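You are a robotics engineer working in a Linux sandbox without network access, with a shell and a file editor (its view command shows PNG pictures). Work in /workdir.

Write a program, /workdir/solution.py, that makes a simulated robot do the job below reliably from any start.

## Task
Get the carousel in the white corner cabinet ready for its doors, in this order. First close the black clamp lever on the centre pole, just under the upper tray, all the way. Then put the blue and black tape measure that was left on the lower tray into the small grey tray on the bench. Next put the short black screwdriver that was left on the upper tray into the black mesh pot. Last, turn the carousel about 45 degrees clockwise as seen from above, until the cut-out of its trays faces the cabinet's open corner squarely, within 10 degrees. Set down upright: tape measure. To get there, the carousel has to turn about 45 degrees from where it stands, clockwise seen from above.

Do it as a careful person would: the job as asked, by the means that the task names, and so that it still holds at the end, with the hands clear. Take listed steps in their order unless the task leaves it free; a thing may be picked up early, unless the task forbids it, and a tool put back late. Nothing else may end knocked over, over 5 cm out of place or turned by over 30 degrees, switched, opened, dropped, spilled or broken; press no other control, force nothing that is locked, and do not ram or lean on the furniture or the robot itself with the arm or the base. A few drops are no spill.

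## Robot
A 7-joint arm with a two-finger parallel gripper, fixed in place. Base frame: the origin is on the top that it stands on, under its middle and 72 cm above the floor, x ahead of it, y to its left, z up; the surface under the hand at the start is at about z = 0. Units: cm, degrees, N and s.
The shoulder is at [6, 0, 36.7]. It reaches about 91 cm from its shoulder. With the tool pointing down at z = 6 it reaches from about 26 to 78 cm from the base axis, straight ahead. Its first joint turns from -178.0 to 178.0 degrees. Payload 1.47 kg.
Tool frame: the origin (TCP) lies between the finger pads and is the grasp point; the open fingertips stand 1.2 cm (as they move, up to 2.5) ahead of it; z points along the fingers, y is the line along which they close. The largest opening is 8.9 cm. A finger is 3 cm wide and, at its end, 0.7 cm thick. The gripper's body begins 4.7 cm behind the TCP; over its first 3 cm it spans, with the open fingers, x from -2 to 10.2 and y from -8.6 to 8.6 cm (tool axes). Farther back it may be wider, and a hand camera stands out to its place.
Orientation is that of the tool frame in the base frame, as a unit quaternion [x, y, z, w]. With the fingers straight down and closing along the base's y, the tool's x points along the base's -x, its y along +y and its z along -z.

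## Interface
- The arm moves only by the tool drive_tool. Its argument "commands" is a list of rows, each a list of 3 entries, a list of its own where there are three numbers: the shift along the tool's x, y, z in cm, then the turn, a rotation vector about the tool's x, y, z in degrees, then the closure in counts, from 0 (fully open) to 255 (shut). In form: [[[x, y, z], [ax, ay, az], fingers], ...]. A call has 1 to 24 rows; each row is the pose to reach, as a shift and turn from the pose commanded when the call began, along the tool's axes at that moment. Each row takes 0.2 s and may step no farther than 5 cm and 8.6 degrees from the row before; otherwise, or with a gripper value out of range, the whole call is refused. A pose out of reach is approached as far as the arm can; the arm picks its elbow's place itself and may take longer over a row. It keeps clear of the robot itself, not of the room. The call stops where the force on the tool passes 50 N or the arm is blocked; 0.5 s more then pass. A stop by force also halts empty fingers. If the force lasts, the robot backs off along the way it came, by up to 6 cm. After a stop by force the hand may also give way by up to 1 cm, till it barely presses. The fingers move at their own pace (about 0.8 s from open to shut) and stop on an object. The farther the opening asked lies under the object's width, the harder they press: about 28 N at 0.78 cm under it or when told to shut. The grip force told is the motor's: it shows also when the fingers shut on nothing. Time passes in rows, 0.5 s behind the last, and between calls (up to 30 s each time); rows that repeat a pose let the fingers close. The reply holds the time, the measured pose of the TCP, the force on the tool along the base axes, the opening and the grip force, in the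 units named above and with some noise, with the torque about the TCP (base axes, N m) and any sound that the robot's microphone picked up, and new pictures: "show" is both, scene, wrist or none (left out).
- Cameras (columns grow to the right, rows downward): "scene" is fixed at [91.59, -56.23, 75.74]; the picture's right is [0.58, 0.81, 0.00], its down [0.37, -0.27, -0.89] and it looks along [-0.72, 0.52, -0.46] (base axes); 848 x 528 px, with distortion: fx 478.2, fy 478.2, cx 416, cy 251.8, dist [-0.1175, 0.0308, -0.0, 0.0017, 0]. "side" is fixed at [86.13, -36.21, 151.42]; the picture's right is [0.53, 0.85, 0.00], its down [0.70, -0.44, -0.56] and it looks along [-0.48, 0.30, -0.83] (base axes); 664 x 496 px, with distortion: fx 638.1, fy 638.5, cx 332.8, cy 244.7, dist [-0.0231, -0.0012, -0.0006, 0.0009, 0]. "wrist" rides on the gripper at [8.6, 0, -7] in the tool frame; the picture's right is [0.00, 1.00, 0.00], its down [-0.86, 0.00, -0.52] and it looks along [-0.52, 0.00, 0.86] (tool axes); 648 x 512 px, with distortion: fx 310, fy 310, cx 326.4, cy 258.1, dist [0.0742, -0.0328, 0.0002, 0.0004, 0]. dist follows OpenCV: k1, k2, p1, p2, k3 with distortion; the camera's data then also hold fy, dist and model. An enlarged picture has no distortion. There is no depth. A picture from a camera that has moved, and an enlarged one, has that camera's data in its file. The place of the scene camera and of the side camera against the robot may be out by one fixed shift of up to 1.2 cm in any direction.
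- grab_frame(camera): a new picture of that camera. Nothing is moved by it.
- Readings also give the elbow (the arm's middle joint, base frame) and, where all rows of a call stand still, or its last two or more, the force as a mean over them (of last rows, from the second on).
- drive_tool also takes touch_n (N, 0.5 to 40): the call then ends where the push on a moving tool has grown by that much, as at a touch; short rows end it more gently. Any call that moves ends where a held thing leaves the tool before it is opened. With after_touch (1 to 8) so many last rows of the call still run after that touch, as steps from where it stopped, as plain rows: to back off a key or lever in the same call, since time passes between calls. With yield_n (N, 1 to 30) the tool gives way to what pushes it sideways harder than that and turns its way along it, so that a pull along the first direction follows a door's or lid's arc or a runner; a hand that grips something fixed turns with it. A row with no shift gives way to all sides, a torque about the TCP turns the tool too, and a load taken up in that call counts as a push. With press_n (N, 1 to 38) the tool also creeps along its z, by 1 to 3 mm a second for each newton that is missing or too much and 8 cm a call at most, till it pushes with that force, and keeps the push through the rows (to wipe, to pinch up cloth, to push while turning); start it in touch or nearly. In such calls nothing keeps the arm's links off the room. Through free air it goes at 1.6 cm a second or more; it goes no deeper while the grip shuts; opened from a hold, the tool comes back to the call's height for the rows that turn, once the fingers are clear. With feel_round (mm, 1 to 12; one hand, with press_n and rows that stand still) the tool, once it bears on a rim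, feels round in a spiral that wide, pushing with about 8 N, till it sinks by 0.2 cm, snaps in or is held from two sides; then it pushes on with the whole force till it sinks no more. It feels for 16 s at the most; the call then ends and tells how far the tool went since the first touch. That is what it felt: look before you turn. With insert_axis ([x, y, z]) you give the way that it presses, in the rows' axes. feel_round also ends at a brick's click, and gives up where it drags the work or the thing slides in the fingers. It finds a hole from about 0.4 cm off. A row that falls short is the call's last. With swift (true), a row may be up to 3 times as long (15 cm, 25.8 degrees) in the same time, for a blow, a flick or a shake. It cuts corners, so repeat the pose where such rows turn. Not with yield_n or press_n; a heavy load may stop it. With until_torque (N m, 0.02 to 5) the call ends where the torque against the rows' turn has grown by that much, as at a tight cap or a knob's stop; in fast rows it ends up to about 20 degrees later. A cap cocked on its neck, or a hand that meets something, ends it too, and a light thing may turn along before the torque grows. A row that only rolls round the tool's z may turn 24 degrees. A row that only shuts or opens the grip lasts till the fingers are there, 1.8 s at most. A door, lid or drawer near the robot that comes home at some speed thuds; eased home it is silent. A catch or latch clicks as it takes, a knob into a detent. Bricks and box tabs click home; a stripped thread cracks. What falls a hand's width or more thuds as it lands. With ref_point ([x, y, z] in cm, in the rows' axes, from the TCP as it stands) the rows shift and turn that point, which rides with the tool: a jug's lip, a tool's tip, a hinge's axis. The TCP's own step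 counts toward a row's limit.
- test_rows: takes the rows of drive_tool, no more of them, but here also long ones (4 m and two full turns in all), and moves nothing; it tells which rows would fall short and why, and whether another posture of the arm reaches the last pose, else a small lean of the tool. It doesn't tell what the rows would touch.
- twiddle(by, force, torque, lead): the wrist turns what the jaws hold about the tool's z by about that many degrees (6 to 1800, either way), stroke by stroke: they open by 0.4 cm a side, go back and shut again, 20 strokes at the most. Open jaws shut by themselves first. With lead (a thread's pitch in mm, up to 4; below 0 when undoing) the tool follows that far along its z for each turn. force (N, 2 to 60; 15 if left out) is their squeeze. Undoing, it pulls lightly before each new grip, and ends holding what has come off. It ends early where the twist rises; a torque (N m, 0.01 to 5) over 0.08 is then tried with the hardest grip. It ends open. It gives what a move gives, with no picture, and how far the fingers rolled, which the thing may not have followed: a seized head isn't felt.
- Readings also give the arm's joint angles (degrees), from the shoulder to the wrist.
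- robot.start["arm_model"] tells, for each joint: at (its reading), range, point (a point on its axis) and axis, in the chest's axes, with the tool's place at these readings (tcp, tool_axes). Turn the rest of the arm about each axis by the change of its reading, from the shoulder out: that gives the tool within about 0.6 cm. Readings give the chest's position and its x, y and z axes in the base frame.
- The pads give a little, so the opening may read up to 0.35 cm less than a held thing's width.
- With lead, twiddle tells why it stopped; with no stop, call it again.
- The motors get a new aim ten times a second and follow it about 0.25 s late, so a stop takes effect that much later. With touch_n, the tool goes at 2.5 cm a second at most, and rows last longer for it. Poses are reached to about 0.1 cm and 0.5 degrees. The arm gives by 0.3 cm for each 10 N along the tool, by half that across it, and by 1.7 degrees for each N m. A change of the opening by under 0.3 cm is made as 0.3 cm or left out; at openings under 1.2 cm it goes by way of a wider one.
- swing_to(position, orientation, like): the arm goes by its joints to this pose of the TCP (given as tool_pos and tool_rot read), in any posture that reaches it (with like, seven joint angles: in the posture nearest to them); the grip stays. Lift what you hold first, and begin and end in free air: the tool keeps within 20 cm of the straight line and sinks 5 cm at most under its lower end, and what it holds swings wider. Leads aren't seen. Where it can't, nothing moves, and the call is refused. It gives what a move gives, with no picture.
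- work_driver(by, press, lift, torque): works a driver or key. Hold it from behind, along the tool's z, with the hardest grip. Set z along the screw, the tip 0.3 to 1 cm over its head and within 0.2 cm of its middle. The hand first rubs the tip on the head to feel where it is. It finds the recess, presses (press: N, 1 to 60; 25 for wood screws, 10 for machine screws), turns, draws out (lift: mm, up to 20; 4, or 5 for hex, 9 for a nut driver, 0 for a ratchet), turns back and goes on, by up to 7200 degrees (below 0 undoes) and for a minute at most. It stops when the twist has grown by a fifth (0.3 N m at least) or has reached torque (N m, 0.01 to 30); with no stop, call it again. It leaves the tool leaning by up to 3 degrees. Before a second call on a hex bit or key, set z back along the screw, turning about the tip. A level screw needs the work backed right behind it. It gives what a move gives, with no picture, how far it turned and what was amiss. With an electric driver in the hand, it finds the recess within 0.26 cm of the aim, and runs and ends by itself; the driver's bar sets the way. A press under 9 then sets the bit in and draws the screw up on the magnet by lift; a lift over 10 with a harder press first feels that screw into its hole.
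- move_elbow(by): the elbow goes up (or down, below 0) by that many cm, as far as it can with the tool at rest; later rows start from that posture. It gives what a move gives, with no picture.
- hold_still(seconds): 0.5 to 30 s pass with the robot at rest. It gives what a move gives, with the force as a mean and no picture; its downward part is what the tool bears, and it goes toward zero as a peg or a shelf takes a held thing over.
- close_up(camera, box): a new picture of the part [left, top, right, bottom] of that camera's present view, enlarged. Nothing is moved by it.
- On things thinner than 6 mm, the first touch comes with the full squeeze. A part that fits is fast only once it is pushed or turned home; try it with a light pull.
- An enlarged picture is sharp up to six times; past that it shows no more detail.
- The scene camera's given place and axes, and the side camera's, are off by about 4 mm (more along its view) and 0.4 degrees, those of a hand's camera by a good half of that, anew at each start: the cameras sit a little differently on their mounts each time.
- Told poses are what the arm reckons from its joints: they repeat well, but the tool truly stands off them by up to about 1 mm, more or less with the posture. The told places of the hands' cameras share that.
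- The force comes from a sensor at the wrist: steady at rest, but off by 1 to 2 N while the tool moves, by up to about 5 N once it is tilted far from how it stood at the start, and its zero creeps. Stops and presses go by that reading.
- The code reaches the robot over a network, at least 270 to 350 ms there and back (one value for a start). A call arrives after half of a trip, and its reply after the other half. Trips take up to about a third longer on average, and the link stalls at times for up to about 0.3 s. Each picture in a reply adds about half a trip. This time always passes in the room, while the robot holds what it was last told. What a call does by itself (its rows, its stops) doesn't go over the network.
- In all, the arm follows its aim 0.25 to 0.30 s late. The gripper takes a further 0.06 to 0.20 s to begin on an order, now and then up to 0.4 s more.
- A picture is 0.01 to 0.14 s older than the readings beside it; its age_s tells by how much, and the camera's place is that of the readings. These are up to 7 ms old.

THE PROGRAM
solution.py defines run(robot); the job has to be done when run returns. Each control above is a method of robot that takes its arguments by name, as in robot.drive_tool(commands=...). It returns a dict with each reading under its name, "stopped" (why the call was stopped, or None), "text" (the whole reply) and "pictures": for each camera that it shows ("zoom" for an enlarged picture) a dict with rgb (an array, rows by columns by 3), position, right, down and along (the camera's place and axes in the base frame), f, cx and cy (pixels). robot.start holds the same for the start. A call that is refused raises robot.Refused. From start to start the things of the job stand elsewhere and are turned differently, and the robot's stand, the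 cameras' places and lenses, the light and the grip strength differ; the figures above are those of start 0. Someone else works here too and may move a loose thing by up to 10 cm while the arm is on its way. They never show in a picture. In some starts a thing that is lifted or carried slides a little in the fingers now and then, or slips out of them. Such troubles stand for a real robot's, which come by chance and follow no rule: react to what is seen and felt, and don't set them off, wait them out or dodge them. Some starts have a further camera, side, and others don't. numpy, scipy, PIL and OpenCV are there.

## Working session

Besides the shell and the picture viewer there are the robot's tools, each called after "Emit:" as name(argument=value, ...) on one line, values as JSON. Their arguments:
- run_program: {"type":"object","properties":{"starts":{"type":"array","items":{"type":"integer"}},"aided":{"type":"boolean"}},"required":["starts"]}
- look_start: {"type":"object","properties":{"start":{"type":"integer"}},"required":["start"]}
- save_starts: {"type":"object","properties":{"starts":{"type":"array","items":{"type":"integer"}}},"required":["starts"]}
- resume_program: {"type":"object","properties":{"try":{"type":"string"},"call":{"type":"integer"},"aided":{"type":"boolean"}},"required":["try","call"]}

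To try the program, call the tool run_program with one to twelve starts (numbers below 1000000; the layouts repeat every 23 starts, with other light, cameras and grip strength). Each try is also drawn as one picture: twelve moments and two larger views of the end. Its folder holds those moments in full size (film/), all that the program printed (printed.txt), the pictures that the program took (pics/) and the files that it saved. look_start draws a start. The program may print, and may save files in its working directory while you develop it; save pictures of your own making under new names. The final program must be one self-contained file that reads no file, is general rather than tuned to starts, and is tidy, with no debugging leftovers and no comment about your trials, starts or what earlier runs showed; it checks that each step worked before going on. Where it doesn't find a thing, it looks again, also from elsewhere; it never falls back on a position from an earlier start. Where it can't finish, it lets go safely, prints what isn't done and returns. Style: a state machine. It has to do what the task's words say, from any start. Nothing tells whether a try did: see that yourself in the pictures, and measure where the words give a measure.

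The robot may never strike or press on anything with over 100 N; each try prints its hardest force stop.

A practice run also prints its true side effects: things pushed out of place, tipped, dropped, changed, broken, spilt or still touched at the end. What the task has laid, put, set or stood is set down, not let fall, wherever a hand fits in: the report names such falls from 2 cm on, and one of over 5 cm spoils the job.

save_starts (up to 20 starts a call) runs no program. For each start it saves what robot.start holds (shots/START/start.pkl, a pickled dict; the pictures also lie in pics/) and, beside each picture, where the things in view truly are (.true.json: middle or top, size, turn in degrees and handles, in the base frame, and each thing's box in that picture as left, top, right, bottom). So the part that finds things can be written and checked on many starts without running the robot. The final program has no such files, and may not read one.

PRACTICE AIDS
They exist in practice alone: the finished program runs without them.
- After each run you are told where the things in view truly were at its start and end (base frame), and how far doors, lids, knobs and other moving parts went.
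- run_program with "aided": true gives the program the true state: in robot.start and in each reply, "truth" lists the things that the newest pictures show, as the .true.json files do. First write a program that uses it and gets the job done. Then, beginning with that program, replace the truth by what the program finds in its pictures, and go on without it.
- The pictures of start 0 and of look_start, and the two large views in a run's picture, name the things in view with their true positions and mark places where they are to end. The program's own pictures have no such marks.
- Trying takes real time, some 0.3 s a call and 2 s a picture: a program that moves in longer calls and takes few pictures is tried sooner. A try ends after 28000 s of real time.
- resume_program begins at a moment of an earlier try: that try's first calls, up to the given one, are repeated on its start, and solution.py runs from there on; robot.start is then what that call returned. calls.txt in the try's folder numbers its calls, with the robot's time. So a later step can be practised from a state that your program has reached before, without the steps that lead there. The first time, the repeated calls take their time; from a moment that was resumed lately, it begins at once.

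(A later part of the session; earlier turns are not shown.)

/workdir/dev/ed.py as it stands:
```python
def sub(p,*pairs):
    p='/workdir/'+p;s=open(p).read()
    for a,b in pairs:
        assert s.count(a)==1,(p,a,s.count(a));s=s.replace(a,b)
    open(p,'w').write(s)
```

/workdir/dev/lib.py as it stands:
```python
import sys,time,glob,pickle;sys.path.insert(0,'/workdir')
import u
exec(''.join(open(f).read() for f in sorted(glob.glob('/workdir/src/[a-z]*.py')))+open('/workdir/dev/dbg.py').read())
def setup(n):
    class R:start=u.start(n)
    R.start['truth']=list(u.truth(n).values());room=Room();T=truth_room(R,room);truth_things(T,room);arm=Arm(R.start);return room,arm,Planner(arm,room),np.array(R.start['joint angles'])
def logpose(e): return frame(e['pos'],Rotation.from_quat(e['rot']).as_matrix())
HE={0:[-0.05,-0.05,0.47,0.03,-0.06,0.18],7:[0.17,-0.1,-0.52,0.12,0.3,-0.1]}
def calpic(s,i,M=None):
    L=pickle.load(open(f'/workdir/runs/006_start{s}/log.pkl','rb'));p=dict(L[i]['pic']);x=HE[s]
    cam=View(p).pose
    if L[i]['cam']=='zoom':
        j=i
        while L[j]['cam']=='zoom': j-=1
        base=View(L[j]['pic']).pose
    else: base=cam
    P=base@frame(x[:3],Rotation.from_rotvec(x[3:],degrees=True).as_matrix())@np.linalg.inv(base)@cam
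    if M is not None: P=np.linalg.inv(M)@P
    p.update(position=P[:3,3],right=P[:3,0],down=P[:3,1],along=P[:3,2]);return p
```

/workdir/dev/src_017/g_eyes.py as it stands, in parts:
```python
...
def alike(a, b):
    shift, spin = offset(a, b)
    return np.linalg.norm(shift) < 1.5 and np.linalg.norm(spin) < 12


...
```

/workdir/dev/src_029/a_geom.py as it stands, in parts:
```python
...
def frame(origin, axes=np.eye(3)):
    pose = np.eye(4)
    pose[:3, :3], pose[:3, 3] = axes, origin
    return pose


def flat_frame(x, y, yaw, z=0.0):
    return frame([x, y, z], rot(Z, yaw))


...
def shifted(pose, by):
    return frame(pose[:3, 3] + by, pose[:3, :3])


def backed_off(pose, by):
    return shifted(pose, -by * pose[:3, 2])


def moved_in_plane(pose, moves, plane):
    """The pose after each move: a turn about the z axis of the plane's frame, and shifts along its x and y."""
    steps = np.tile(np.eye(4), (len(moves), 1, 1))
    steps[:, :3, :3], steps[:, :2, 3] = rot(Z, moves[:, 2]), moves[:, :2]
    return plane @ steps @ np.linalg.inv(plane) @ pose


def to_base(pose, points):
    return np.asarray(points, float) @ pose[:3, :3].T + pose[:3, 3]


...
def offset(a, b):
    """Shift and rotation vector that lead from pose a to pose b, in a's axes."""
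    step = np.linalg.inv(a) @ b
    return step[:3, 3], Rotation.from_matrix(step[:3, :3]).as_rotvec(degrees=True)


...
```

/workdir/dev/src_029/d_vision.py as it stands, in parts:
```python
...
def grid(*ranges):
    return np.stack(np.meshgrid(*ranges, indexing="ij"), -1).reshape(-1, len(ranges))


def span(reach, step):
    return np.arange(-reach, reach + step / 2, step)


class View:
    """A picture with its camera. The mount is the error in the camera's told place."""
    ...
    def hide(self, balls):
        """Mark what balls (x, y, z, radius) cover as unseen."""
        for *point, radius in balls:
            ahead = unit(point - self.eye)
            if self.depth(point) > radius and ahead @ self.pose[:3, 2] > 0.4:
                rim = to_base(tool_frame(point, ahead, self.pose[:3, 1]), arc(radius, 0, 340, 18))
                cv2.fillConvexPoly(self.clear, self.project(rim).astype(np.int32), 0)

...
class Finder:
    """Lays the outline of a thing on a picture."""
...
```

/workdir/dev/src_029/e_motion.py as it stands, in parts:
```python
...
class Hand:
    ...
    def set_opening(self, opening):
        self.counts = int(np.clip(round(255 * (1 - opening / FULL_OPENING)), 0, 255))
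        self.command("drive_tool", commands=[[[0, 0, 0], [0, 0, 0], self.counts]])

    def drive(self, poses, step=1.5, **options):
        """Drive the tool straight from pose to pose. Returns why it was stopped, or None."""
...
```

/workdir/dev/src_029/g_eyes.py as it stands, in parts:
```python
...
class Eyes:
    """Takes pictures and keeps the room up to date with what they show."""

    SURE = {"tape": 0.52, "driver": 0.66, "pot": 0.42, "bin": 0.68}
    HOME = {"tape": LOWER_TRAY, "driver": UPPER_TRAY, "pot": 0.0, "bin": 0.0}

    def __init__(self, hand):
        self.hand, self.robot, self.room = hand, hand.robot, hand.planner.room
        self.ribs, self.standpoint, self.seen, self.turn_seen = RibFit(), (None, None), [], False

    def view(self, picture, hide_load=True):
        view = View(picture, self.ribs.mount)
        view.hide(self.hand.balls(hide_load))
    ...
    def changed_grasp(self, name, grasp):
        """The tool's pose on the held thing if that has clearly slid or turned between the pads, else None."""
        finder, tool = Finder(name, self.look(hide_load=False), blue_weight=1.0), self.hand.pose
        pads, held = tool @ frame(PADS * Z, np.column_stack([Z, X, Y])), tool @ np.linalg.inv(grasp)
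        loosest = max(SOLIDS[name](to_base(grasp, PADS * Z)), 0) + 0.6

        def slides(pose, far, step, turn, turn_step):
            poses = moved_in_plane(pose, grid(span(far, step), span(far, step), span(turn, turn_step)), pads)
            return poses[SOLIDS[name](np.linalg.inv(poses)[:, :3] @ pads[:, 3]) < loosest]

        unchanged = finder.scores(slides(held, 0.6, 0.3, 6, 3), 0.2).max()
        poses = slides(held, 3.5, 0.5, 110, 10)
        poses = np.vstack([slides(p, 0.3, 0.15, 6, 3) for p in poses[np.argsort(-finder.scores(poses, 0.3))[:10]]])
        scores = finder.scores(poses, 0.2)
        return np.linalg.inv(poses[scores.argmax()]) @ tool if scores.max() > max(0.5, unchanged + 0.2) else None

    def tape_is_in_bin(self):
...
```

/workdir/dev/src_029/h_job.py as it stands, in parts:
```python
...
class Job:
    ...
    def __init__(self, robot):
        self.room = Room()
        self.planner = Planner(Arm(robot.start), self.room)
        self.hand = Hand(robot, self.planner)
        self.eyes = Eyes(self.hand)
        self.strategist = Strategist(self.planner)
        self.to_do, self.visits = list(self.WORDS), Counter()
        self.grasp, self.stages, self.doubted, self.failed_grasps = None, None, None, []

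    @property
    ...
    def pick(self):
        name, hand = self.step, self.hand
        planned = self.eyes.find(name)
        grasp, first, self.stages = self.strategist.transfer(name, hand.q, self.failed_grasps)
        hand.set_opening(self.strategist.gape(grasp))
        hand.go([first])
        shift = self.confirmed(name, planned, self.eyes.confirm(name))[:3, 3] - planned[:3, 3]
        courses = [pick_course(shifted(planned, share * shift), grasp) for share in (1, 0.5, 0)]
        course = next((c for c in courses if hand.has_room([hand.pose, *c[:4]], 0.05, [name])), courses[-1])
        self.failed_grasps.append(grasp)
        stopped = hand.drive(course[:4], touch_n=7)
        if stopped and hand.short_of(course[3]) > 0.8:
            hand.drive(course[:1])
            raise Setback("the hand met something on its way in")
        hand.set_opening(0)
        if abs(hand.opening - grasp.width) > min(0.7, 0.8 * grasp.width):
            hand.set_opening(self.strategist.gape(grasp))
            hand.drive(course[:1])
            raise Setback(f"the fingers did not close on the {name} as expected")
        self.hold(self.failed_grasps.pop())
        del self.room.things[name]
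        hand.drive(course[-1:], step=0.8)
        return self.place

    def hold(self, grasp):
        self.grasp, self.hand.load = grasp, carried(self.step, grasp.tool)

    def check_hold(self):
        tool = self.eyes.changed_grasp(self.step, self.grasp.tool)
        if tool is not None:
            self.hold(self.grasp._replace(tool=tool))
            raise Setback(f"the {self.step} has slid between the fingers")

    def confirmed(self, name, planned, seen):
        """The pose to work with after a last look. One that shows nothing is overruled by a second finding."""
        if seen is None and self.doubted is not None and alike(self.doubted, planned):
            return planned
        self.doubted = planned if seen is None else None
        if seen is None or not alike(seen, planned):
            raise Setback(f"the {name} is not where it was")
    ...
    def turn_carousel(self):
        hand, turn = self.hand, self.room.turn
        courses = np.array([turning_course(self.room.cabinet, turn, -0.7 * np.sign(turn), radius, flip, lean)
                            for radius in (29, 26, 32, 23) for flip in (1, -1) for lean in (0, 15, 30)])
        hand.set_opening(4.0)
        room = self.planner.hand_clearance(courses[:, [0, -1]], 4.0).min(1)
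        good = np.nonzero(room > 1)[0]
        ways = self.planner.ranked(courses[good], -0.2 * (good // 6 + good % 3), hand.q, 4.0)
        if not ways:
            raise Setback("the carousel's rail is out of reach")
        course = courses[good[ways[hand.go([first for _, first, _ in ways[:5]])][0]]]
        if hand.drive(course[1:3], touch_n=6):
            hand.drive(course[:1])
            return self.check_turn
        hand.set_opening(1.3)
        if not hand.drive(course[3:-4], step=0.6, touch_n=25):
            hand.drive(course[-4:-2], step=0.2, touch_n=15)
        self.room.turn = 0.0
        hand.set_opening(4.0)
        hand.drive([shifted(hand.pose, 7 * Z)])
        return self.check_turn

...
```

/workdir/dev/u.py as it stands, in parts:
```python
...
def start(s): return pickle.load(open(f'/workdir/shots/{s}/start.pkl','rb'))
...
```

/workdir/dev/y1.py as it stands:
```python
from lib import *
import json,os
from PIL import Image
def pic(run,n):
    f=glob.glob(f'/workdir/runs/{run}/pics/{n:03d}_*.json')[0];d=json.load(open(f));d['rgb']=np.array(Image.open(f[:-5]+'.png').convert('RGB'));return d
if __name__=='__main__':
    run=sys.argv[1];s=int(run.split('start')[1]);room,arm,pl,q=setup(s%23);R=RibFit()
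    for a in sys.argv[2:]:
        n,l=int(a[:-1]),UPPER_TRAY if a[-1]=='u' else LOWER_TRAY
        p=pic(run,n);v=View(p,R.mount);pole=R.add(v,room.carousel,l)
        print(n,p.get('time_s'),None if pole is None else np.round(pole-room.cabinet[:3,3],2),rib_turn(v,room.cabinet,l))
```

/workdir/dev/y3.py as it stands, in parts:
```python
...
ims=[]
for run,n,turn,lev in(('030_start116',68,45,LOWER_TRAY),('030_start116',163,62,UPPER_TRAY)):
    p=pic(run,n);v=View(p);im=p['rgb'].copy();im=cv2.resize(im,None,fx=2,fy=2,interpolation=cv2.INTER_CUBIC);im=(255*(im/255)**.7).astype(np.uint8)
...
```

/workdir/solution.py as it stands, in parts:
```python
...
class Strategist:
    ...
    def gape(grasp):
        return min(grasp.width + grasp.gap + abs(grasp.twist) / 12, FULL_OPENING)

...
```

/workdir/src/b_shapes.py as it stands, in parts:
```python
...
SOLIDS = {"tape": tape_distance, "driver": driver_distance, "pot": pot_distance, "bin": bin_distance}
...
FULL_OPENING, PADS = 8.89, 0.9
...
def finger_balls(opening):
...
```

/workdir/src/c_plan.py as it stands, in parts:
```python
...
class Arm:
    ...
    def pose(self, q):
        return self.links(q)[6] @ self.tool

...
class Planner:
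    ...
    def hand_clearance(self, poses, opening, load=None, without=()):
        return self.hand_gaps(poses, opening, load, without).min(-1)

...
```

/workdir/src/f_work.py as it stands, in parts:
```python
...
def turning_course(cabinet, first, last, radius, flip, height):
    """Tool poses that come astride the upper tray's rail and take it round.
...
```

```bash
cd /workdir && grep -n "spot driver" runs/031_start116/full.txt; cd dev && python3 - <<'E'
from lib import *
L=pickle.load(open('../runs/031_start116/log.pkl','rb'))
for e in L:
    T={t['name']:t for t in e['truth'] or []}
    if 'stubby screwdriver' in T and e['n']<146: print(e['n'],e['cam'],T['stubby screwdriver']['centre'],T['stubby screwdriver']['yaw'],T.get('carousel',{}).get('now'))
M=pickle.load(open('../runs/031_start116/moves.pkl','rb'))
for m in M:
    if m[0] in(131,133,134): print(m[0],m[3]['text'][:900])
E
ls ../runs/031_start116/pics | grep png | tail -22
```

```text
15:    spot driver [15.4 41.5 42.2] 61 score 0.82 err [0.05 0.06 0.  ] yaw -0.8 tilt 0
120:    spot driver [15.5 41.3 42.2] 62 score 0.82 err [ 0.04 -0.11  0.  ] yaw -0.3 tilt 0
129:    spot driver [15.5 41.4 42.2] 61 score 0.88 err [-0.   -0.03  0.  ] yaw -1.0 tilt 0
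150:    spot driver [15.4 41.4 42.2] 79 score 0.79 err [0.04 0.13 0.  ] yaw -1.7 tilt 0
154:    spot driver [15.4 41.3 42.2] 80 score 0.80 err [-0.02 -0.04  0.  ] yaw -1.0 tilt 0
164:    spot driver [18.7 42.3 42.2] 90 score 0.78 err [0.03 0.11 0.  ] yaw -2.0 tilt 0
168:    spot driver [18.6 42.1 42.2] 90 score 0.76 err [-0.06 -0.12  0.  ] yaw -1.6 tilt 0
1 wrist [15.4, 41.4, 42.6] 62.0 45.0
2 scene [15.4, 41.4, 42.6] 62.0 45.0
3 side [15.4, 41.4, 42.6] 62.0 45.0
5 wrist [15.4, 41.4, 42.6] 62.0 45.0
7 wrist [15.4, 41.4, 42.6] 62.0 45.0
9 wrist [15.4, 41.4, 42.6] 62.0 45.0
10 zoom [15.4, 41.4, 42.6] 62.0 45.0
13 wrist [15.4, 41.4, 42.6] 62.0 45.0
14 zoom [15.4, 41.4, 42.6] 62.0 45.0
15 wrist [15.4, 41.4, 42.6] 62.0 45.0
16 zoom [15.4, 41.4, 42.6] 62.0 45.0
19 wrist [15.4, 41.4, 42.6] 62.0 45.0
20 zoom [15.4, 41.4, 42.6] 62.0 45.0
21 wrist [15.4, 41.4, 42.6] 62.0 45.0
23 wrist [15.4, 41.4, 42.6] 62.0 45.0
24 zoom [15.4, 41.4, 42.6] 62.0 45.0
44 wrist [15.5, 41.4, 42.6] 62.0 45.2
45 zoom [15.5, 41.4, 42.6] 62.0 45.2
46 wrist [15.5, 41.4, 42.6] 62.0 45.2
47 zoom [15.5, 41.4, 42.6] 62.0 45.2
52 wrist [15.5, 41.4, 42.6] 62.0 45.2
81 wrist [15.5, 41.4, 42.6] 62.0 45.3
83 wrist [15.5, 41.4, 42.6] 62.0 45.3
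84 wrist [15.5, 41.4, 42.6] 62.0 45.3
94 wrist [15.5, 41.4, 42.6] 62.0 45.3
95 zoom [15.5, 41.4, 42.6] 62.0 45.3
96 zoom [15.5, 41.4, 42.6] 62.0 45.3
102 wrist [15.5, 41.4, 42.6] 62.0 45.3
103 zoom [15.5, 41.4, 42.6] 62.0 45.3
111 wrist [15.5, 41.4, 42.6] 62.0 45.3
117 wrist [15.4, 41.3, 45.8] 81.0 45.3
128 wrist [15.4, 41.3, 42.6] 81.0 45.3
129 zoom [15.4, 41.3, 42.6] 81.0 45.3
132 wrist [15.4, 41.3, 42.6] 81.0 45.3
138 wrist [18.7, 42.2, 42.6] 92.0 43.3
139 zoom [18.7, 42.2, 42.6] 92.0 43.3
142 wrist [18.7, 42.2, 42.6] 92.0 43.3
131 t: 223.2
tool_pos: [14.24, 35.33, 51.79]
tool_rot: [-0.633, 0.762, 0.086, 0.107]
contact_force: [-0.5, 0.1, -0.3]
torque: [-0.01, -0.08, -0.01]
grip_width: 6.48
grasp_force: 0.1
joint angles: [-60.9, 39.1, 153.6, 119.5, -21.1, 81.2, -163.2]
elbow: [15.2, -11.8, 62.39]
chest position: [-0.02, 0.0, 36.7]
chest axes: [[1.0, 0.0001, 0.0], [-0.0001, 1.0, 0.0], [0.0, 0.0, 1.0]]
133 t: 228.0
tool_pos: [14.56, 36.88, 45.59]
tool_rot: [-0.631, 0.763, 0.092, 0.107]
contact_force: [-0.5, -1.3, 2.4]
torque: [0.02, -0.11, -0.04]
grip_width: 6.51
grasp_force: 0.5
joint angles: [-49.2, 44.3, 143.3, 128.5, -31.1, 74.6, -155.4]
elbow: [19.79, -11.2, 60.6]
joints allow a turn about the tool's z of: [350.0, -50.0]
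chest position: [-0.01, 0.0, 36.7]
chest axes: [[1.0, 0.0, 0.0], [0.0, 1.0, 0.0], [0.0, 0.0, 1.0]]
stopped in row 8: the force on the tool changed by as much as was asked; the commanded pose now lies on the row's line, as far along as the tool got
134 t: 230.0
tool_pos: [14.21, 35.05, 51.86]
tool_rot: [-0.632, 0.762, 0.089, 0.108]
contact_force: [-0.1, -0.2, 0.3]
torque: [0.02, -0.02, 0.0]
grip_width: 6.48
grasp_force: 0.0
joint angles: [-49.2, 44.0, 148.3, 119.2, -28.2, 84.8, -156.4]
elbow: [19.32, -11.2, 60.9]
joints allow a turn about the tool's z of: [350.0, -50.0]
chest position: [-0.01, 0.0, 36.7]
chest axes: [[1.0, 0.0, 0.0], [0.0, 1.0, 0.0], [0.0, 0.0, 1.0]]
103_wrist.png
116_wrist.png
117_zoom.png
118_zoom.png
125_wrist.png
126_zoom.png
136_wrist.png
143_wrist.png
155_wrist.png
156_zoom.png
160_wrist.png
167_wrist.png
168_zoom.png
171_wrist.png
204_wrist.png
206_wrist.png
207_wrist.png
223_wrist.png
224_zoom.png
225_zoom.png
228_wrist.png
246_wrist.png
```

```bash
cd /workdir && python3 - <<'E'
import sys;sys.path.insert(0,'dev')
from ed import sub
sub('src/h_job.py',
("""        courses = np.array([turning_course(self.room.cabinet, turn, -0.7 * np.sign(turn), radius, flip, lean)
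                            for radius in (29, 26, 32, 23) for flip in (1, -1) for lean in (0, 15, 30)])
        hand.set_opening(4.0)
        room = self.planner.hand_clearance(courses[:, [0, -1]], 4.0).min(1)
        good = np.nonzero(room > 1)[0]
""","""        courses = np.array([turning_course(self.room.cabinet, turn, -0.7 * np.sign(turn), radius, flip, height)
                            for radius in (29, 32, 22) for flip in (1, -1) for height in (180, 140, 115)])
        hand.set_opening(4.0)
        room = self.planner.hand_clearance(courses[:, [0, 2, -1]], 4.0).min(1)
        good = np.nonzero(room > 0.5)[0]
"""),
("-0.2 * (good // 6 + good % 3)","-0.5 * (good // 6 + good % 3)"),
("""        hand.drive([shifted(hand.pose, 7 * Z)])
        return self.check_turn""","""        hand.drive([backed_off(hand.pose, 6)])
        return self.check_turn"""))
E
cd dev; grep -l "changed_grasp\|held.pkl" *.py; ls -la held.pkl; cat $(grep -l "held.pkl" *.py | tail -3)
```

```text
run.py
rundrop.py
x7.py
x8.py
-rw-r--r-- 1 agent agent 74593204 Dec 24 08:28 held.pkl
# datasets: held pictures, pot pictures
from lib import *
def pack(pic):
    p={k:v for k,v in pic.items() if k!='rgb'};p['png']=cv2.imencode('.png',np.asarray(pic['rgb']))[1];return p
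H=[];POT=[]
for r in sorted(glob.glob('../runs/0*/log.pkl')):
    if r[8:11]<'016' or r[8:11]=='022': continue
    L=pickle.load(open(r,'rb'));M=pickle.load(open(r.replace('log.pkl','moves.pkl'),'rb'));groups={}
    for i,e in enumerate(L):
        if 'pos' not in e or e['cam'] not in('wrist','zoom'): continue
        T={t['name']:t for t in e['truth'] or []}
        if NAMES['pot'] in T:
            P=truth_pose(T[NAMES['pot']],'pot');v=View(e['pic']);dr=T.get(NAMES['driver'])
            inside=dr is not None and np.linalg.norm(np.array(dr['centre'][:2])-P[:2,3])<4 and dr['centre'][2]<7
            if v.shows(to_base(P,lathe([(0,4),(9.8,4)]))).all() and np.linalg.norm(v.eye-P[:3,3])<50 and e['w']>6 and T[NAMES['pot']].get('tilt',0)<5:
                POT.append(dict(run=r[8:-8],i=i,pic=pack(e['pic']),w=e['w'],pose=logpose(e),pot=P,inside=inside,dr=dr))
        if e['cam']!='wrist': continue
        for name in('tape','driver'):
            t=T.get(NAMES[name])
            if t is None or np.linalg.norm(np.array(t['centre'])-e['pos'])>6.5: continue
            cl=[m for m in M if m[0]<e['n'] and m[1]=='drive_tool' and len(m[2]['commands'])==1]
            if not cl or cl[-1][2]['commands'][0][2]!=255: continue
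            cl=cl[-1];prev=[x for x in L if x['n']<cl[0] and any(a['name']==NAMES[name] for a in x['truth'] or [])]
            t0=[a for a in prev[-1]['truth'] if a['name']==NAMES[name]][0]
            if t0['tilt']>5: continue
            tool=frame(cl[3]['tool_pos'],Rotation.from_quat(cl[3]['tool_rot']).as_matrix());P=truth_pose(t0,name)
            g=np.linalg.inv(P)@tool
            ax=max(range(3),key=lambda a:abs(g[a,1]));y=np.eye(3)[ax]*np.sign(g[ax,1]);g2=tool_frame(g[:3,3]*(1-np.abs(y)) if name=='tape' or ax==1 else g[:3,3],g[:3,2]-y*(y@g[:3,2]),y)
            off=to_local(logpose(e),t['centre'])-to_local(g2,to_local(P,t0['centre']))
            groups.setdefault((name,cl[0]),[]).append(dict(run=r[8:-8],i=i,name=name,pic=pack(e['pic']),w=e['w'],pose=logpose(e),g=g2,off=off,tag=e['tag']))
    H+=list(groups.values())
pickle.dump(H,open('held.pkl','wb'));pickle.dump(POT,open('pots.pkl','wb'))
print(len(H),Counter((h[0]['name'],len(h)) for h in H),len(POT),Counter((p['inside'],'fy' in p['pic']) for p in POT))
for name in('tape','driver'): print(name,np.sort([np.linalg.norm(h[-1]['off']) for h in H if h[0]['name']==name]).round(1))
import os
from lib import *
from multiprocessing import Pool
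cv2.setNumThreads(1)
np.set_printoptions(precision=2,suppress=True,linewidth=220)
H=pickle.load(open('held.pkl','rb'))
def viewof(d):
    p=dict(d['pic']);p['rgb']=cv2.imdecode(p['png'],1);v=View(p);fb=finger_balls(d['w'])
    v.hide(np.column_stack([to_base(d['pose'],fb[:,:3]),fb[:,3]+.35]));return v
BW=float(os.environ.get('BW',.7))
AX=np.column_stack([Z,X,Y])
def fit(name,g,pics):
    def scores(poses,reach): return np.min([F.scores(T@poses,reach) for F,T in pics],0)
    def around(pose,shift,step,turn,tstep):
        pads=0.9*Z
        moves=grid(span(shift,step),span(shift,step),span(turn,tstep))
        P=np.tile(np.eye(4),(len(moves),1,1));P[:,:3,:3]=rot(Y,moves[:,2]);P[:,:3,3]=moves[:,:2]@[X,Z]
        poses=frame(pads)@P@frame(-pads)@pose
        return poses[SOLIDS[name](np.linalg.inv(poses)[:,:3]@[0,0,.9,1])<max(SOLIDS[name](to_base(g,pads)),0)+0.6]
    old=np.linalg.inv(g);same=scores(around(old,.6,.3,6,3),.2).max()
    poses=around(old,3.5,.5,110,10);best=poses[np.argsort(-scores(poses,.3))[:10]]
    poses=np.vstack([around(p,.3,.15,6,3) for p in best]);s=scores(poses,.2)
    return same,s.max(),poses[s.argmax()]
def one(k):
    h=H[k];name=h[0]['name'];h=h[:3];R=np.random.default_rng(k);out=[]
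    pics=[(Finder(name,viewof(d),BW),d['pose']) for d in ([h[-1]] if len(h)<2 or np.allclose(h[0]['pose'],h[-1]['pose'],atol=.3) else [h[-1],h[0]])]
    g=h[0]['g'];true=np.linalg.inv(g);true=shifted(true,h[-1]['off'])
    for pert in range(4):
        a=g
        if pert:
            while 1:
                m=R.uniform(-1,1,3)*[2.5,2.5,50]*(R.uniform(size=3)<.7);a=np.linalg.inv(frame(.9*Z+m[0]*X+m[1]*Z,rot(Y,m[2]))@frame(-.9*Z)@np.linalg.inv(g))
                if SOLIDS[name](to_base(a,.9*Z))<0.3 and (np.hypot(*m[:2])>1.5 or abs(m[2])>20): break
        for n in (1,):
            same,best,P=fit(name,a,pics[:n]);e=offset(true,P)
            out.append((k,name=='tape',pert,n,len(pics),same,best,np.linalg.norm(e[0]),np.linalg.norm(e[1]),np.linalg.norm(h[-1]['off'])))
    return out
if __name__=='__main__':
    R=np.array(sum(Pool(2).map(one,range(len(H))),[]),float);np.save('x8.npy',R)
    for tape in(1,0):
        for n in(1,):
            r=R[(R[:,1]==tape)&(R[:,3]==n)&(R[:,4]>=n)];a=r[(r[:,2]==0)&(r[:,9]<1.2)];b=r[r[:,2]>0]
            print('tape' if tape else 'driver',n,'same',np.percentile(a[:,5],[0,10,50]),'gain top',np.sort(a[:,6]-a[:,5])[::-1][:6],a[np.argsort(a[:,5]-a[:,6])[:3],0])
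            for mg in(.12,.2):
                c=b[b[:,6]>np.maximum(b[:,5]+mg,.45)];print('    margin',mg,'of',len(b),'found',len(c),'good',((c[:,7]<1.2)&(c[:,8]<16)).sum(),'err',np.percentile(c[:,7],[50,90]),np.percentile(c[:,8],[50,90]))
    print(R[(R[:,9]>2)&(R[:,2]==0)])
```

```bash
cd /workdir/dev && python3 x7.py 2>&1 | tail -12 && cat > y4.py <<'E'
from y1 import *
from multiprocessing import Pool
cv2.setNumThreads(1)
np.set_printoptions(precision=2,suppress=True,linewidth=220)
H=pickle.load(open('held.pkl','rb'))
def viewof(p,w,pose):
    v=View(p);fb=finger_balls(w);v.hide(np.column_stack([to_base(pose,fb[:,:3]),fb[:,3]+.35]));return v
def fit(name,view,tool,grasp,loose,far=3.5):
    finder=Finder(name,view,blue_weight=1.0)
    pads, held = tool @ frame(PADS * Z, np.column_stack([Z, X, Y])), tool @ np.linalg.inv(grasp)
    loosest = max(SOLIDS[name](to_base(grasp, PADS * Z)), 0) + loose
    def slides(pose, far, step, turn, turn_step):
        poses = moved_in_plane(pose, grid(span(far, step), span(far, step), span(turn, turn_step)), pads)
        return poses[SOLIDS[name](np.linalg.inv(poses)[:, :3] @ pads[:, 3]) < loosest]
    unchanged = finder.scores(slides(held, 0.6, 0.3, 6, 3), 0.2).max()
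    poses = slides(held, far, 0.5, 110, 10)
    poses = np.vstack([slides(p, 0.3, 0.15, 6, 3) for p in poses[np.argsort(-finder.scores(poses, 0.3))[:10]]])
    scores = finder.scores(poses, 0.2);P=poses[scores.argmax()]
    return unchanged,scores.max(),*(P[:3,3]-held[:3,3]),np.linalg.norm(offset(held,P)[1])
def one(k):
    d=H[k][:3][-1];p=dict(d['pic']);p['rgb']=cv2.imdecode(p['png'],1);v=viewof(p,d['w'],d['pose'])
    return [(k,d['name']=='tape',np.linalg.norm(d['off']),*fit(d['name'],v,d['pose'],d['g'],l)) for l in(.6,1.8)]
if __name__=='__main__':
    tool0=frame([27.6,28.14,18.12-3.2],Rotation.from_quat([0.458,0.772,0.225,-0.38]).as_matrix());g=np.linalg.inv(flat_frame(26.9,29.5,117,12.75))@tool0
    g0=np.linalg.inv(flat_frame(27.2,28.7,117,12.75))@tool0;print(g0[:3,3],g0[:3,2])
    for n in(99,103,113,124,145):
        p=pic('030_start116',n);v=View(p);tool=v.pose@np.linalg.inv(np.linalg.inv(logpose(dict(pos=u.start(1)['tool_pos'],rot=u.start(1)['tool_rot'])))@View(u.start(1)['pictures']['wrist']).pose)
        for l in(.6,1.8): print(n,l,np.array(fit('tape',viewof(p,3.19,tool),tool,g0,l)))
    R=np.array(Pool(2).map(one,range(len(H))),float)
    for t in(1,0):
        for j in(0,1):
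            r=R[R[:,0,1]==t,j];a=r[r[:,2]<1.2];print('tape' if t else 'driver',j,len(a),'unchanged',np.percentile(a[:,3],[0,10,50]));print(a[np.argsort(a[:,3]-a[:,4])[:5]]);print('slid');print(r[r[:,2]>=1.2])
E
OMP_NUM_THREADS=1 python3 y4.py
```

```text
112 Counter({('driver', 3): 32, ('tape', 3): 31, ('driver', 1): 23, ('tape', 2): 17, ('driver', 2): 7, ('driver', 12): 1, ('tape', 6): 1}) 506 Counter({(np.False_, True): 209, (True, False): 133, (True, True): 91, (np.False_, False): 73})
tape [0.  0.1 0.1 0.1 0.1 0.1 0.1 0.1 0.1 0.1 0.1 0.1 0.1 0.1 0.1 0.1 0.1 0.1 0.1 0.1 0.1 0.1 0.1 0.1 0.1 0.2 0.2 0.2 0.2 0.2 0.2 0.2 0.3 0.3 0.3 0.3 0.4 0.5 0.6 0.6 0.7 0.7
 0.8 0.9 0.9 1.1 1.3 1.9 2.9]
driver [0.  0.  0.1 0.1 0.1 0.1 0.1 0.1 0.1 0.1 0.1 0.1 0.1 0.1 0.1 0.1 0.1 0.1 0.1 0.1 0.1 0.1 0.1 0.1 0.1 0.1 0.1 0.1 0.1 0.1 0.1 0.1 0.1 0.1 0.1 0.1 0.2 0.2 0.2 0.2 0.2 0.2
 0.2 0.2 0.2 0.2 0.2 0.2 0.2 0.2 0.2 0.3 0.3 0.3 0.3 0.4 0.4 0.5 0.5 0.5 0.5 0.6 0.7]
[-0.68 -0.1   2.17] [ 0.79  0.02 -0.61]
99 0.6 [ 0.53  0.54 -0.54  0.1   0.66 16.  ]
99 1.8 [ 0.53  0.59  1.5  -0.26 -3.28 10.  ]
103 0.6 [ 0.51  0.55  0.35 -0.07 -2.62 13.  ]
103 1.8 [ 0.51  0.65  0.08 -0.03 -3.61 10.  ]
113 0.6 [ 0.49  0.55  0.11 -0.03 -2.63 10.  ]
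113 1.8 [ 0.49  0.68 -0.12  0.01 -3.68  6.  ]
124 0.6 [ 0.49  0.59 -0.08  0.01 -2.63  6.  ]
124 1.8 [ 0.49  0.69 -0.33  0.05 -3.78  3.  ]
145 0.6 [ 0.48  0.54 -0.09  0.01 -2.58  7.  ]
145 1.8 [ 0.48  0.69 -0.56  0.09 -3.74  0.  ]
tape 0 46 unchanged [0.37 0.5  0.58]
[[17.    1.    1.07  0.38  0.82 -0.68  1.06 -0.23  0.  ]
 [24.    1.    0.9   0.54  0.63  0.33  0.86 -0.85  0.  ]
 [95.    1.    0.08  0.76  0.82 -0.16 -0.2   0.46  3.  ]
 [ 8.    1.    0.73  0.74  0.79 -0.04  0.94 -0.05  0.  ]
 [ 0.    1.    0.14  0.37  0.41  0.57  0.41 -0.   90.  ]]
slid
[[ 19.     1.     2.89   0.02   0.61  -1.89   1.97  -0.29  96.  ]
 [ 84.     1.     1.26   0.64   0.68  -0.09   0.58  -0.81   0.  ]
 [102.     1.     1.93   0.35   0.67   0.32  -1.97   0.22   0.  ]]
tape 1 46 unchanged [0.37 0.5  0.58]
[[17.    1.    1.07  0.38  0.82 -0.68  1.06 -0.23  0.  ]
 [24.    1.    0.9   0.54  0.63  0.33  0.86 -0.85  0.  ]
 [95.    1.    0.08  0.76  0.82 -0.16 -0.2   0.46  3.  ]
 [ 8.    1.    0.73  0.74  0.79 -0.04  0.94 -0.05  0.  ]
 [ 0.    1.    0.14  0.37  0.41  0.57  0.41 -0.   90.  ]]
slid
[[ 19.     1.     2.89   0.02   0.61  -1.89   1.97  -0.29  96.  ]
 [ 84.     1.     1.26   0.64   0.67  -0.09   0.58  -0.81   0.  ]
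 [102.     1.     1.93   0.35   0.66   0.32  -1.97   0.22   0.  ]]
driver 0 63 unchanged [0.27 0.46 0.63]
[[ 59.     0.     0.26   0.29   0.43  -1.31   2.27   3.08 116.  ]
 [103.     0.     0.12   0.27   0.38  -0.49   2.79  -1.37  63.  ]
 [ 82.     0.     0.18   0.51   0.62   0.05   0.13  -0.69  24.  ]
 [ 52.     0.     0.08   0.47   0.57   0.     0.83  -1.81  27.  ]
 [ 51.     0.     0.08   0.44   0.53  -0.86  -0.5   -0.45  60.  ]]
slid
[]
driver 1 63 unchanged [0.27 0.46 0.63]
[[103.     0.     0.12   0.27   0.42  -0.29   1.73  -5.07  67.  ]
 [ 59.     0.     0.26   0.29   0.43  -1.31   2.27   3.08 116.  ]
 [ 82.     0.     0.18   0.51   0.62   0.05   0.13  -0.69  24.  ]
 [110.     0.     0.46   0.46   0.57  -0.6    0.08  -2.02  37.  ]
 [ 52.     0.     0.08   0.47   0.57   0.     0.83  -1.81  27.  ]]
slid
[]
```

```bash
cd /workdir && python3 - <<'E'
import sys;sys.path.insert(0,'dev')
from ed import sub
sub('src/g_eyes.py',
("""    HOME = {""","""    BETTER = {"tape": 0.11, "driver": 0.2}
    HOME = {"""),
("PADS * Z)), 0) + 0.6","PADS * Z)), 0) + 1.8"),
("""        return np.linalg.inv(poses[scores.argmax()]) @ tool if scores.max() > max(0.5, unchanged + 0.2) else None
""","""        changed = scores.max() > max(0.5, unchanged + self.BETTER[name])
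        return np.linalg.inv(poses[scores.argmax()]) @ tool if changed else None
"""))
sub('src/h_job.py',
("""        self.grasp, self.stages, self.doubted, self.failed_grasps = None, None, None, []
""","""        self.grasp, self.way_in, self.stages, self.doubted, self.failed_grasps = None, None, None, None, []
"""),
("""        self.hold(self.failed_grasps.pop())
        del self.room.things[name]
        hand.drive(course[-1:], step=0.8)
        return self.place
""","""        self.hold(self.failed_grasps.pop())
        self.way_in = course[:4]
        del self.room.things[name]
        hand.drive(course[-1:], step=0.8)
        return self.check_lifted

    def check_lifted(self):
        tool = self.eyes.changed_grasp(self.step, self.grasp.tool)
        slid = tool is not None and not alike(tool, self.grasp.tool)
        return self.put_back if slid and self.visits["put_back"] < 2 else self.place

    def put_back(self):
        \"\"\"Lower a thing that has slid far between the fingers to where it was, to take it anew.\"\"\"
        hand = self.hand
        hand.drive(self.way_in[-1:], step=0.3, touch_n=3)
        hand.load, self.room.things[self.step] = None, self.way_in[-1] @ np.linalg.inv(self.grasp.tool)
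        hand.set_opening(self.strategist.gape(self.grasp))
        hand.drive(self.way_in[:1])
        return self.pick
"""))
E
cat >> dev/run.py <<'E'
E
bash dev/mk.sh run.py; python3 -m py_compile solution.py
```

```text
(no output)
```

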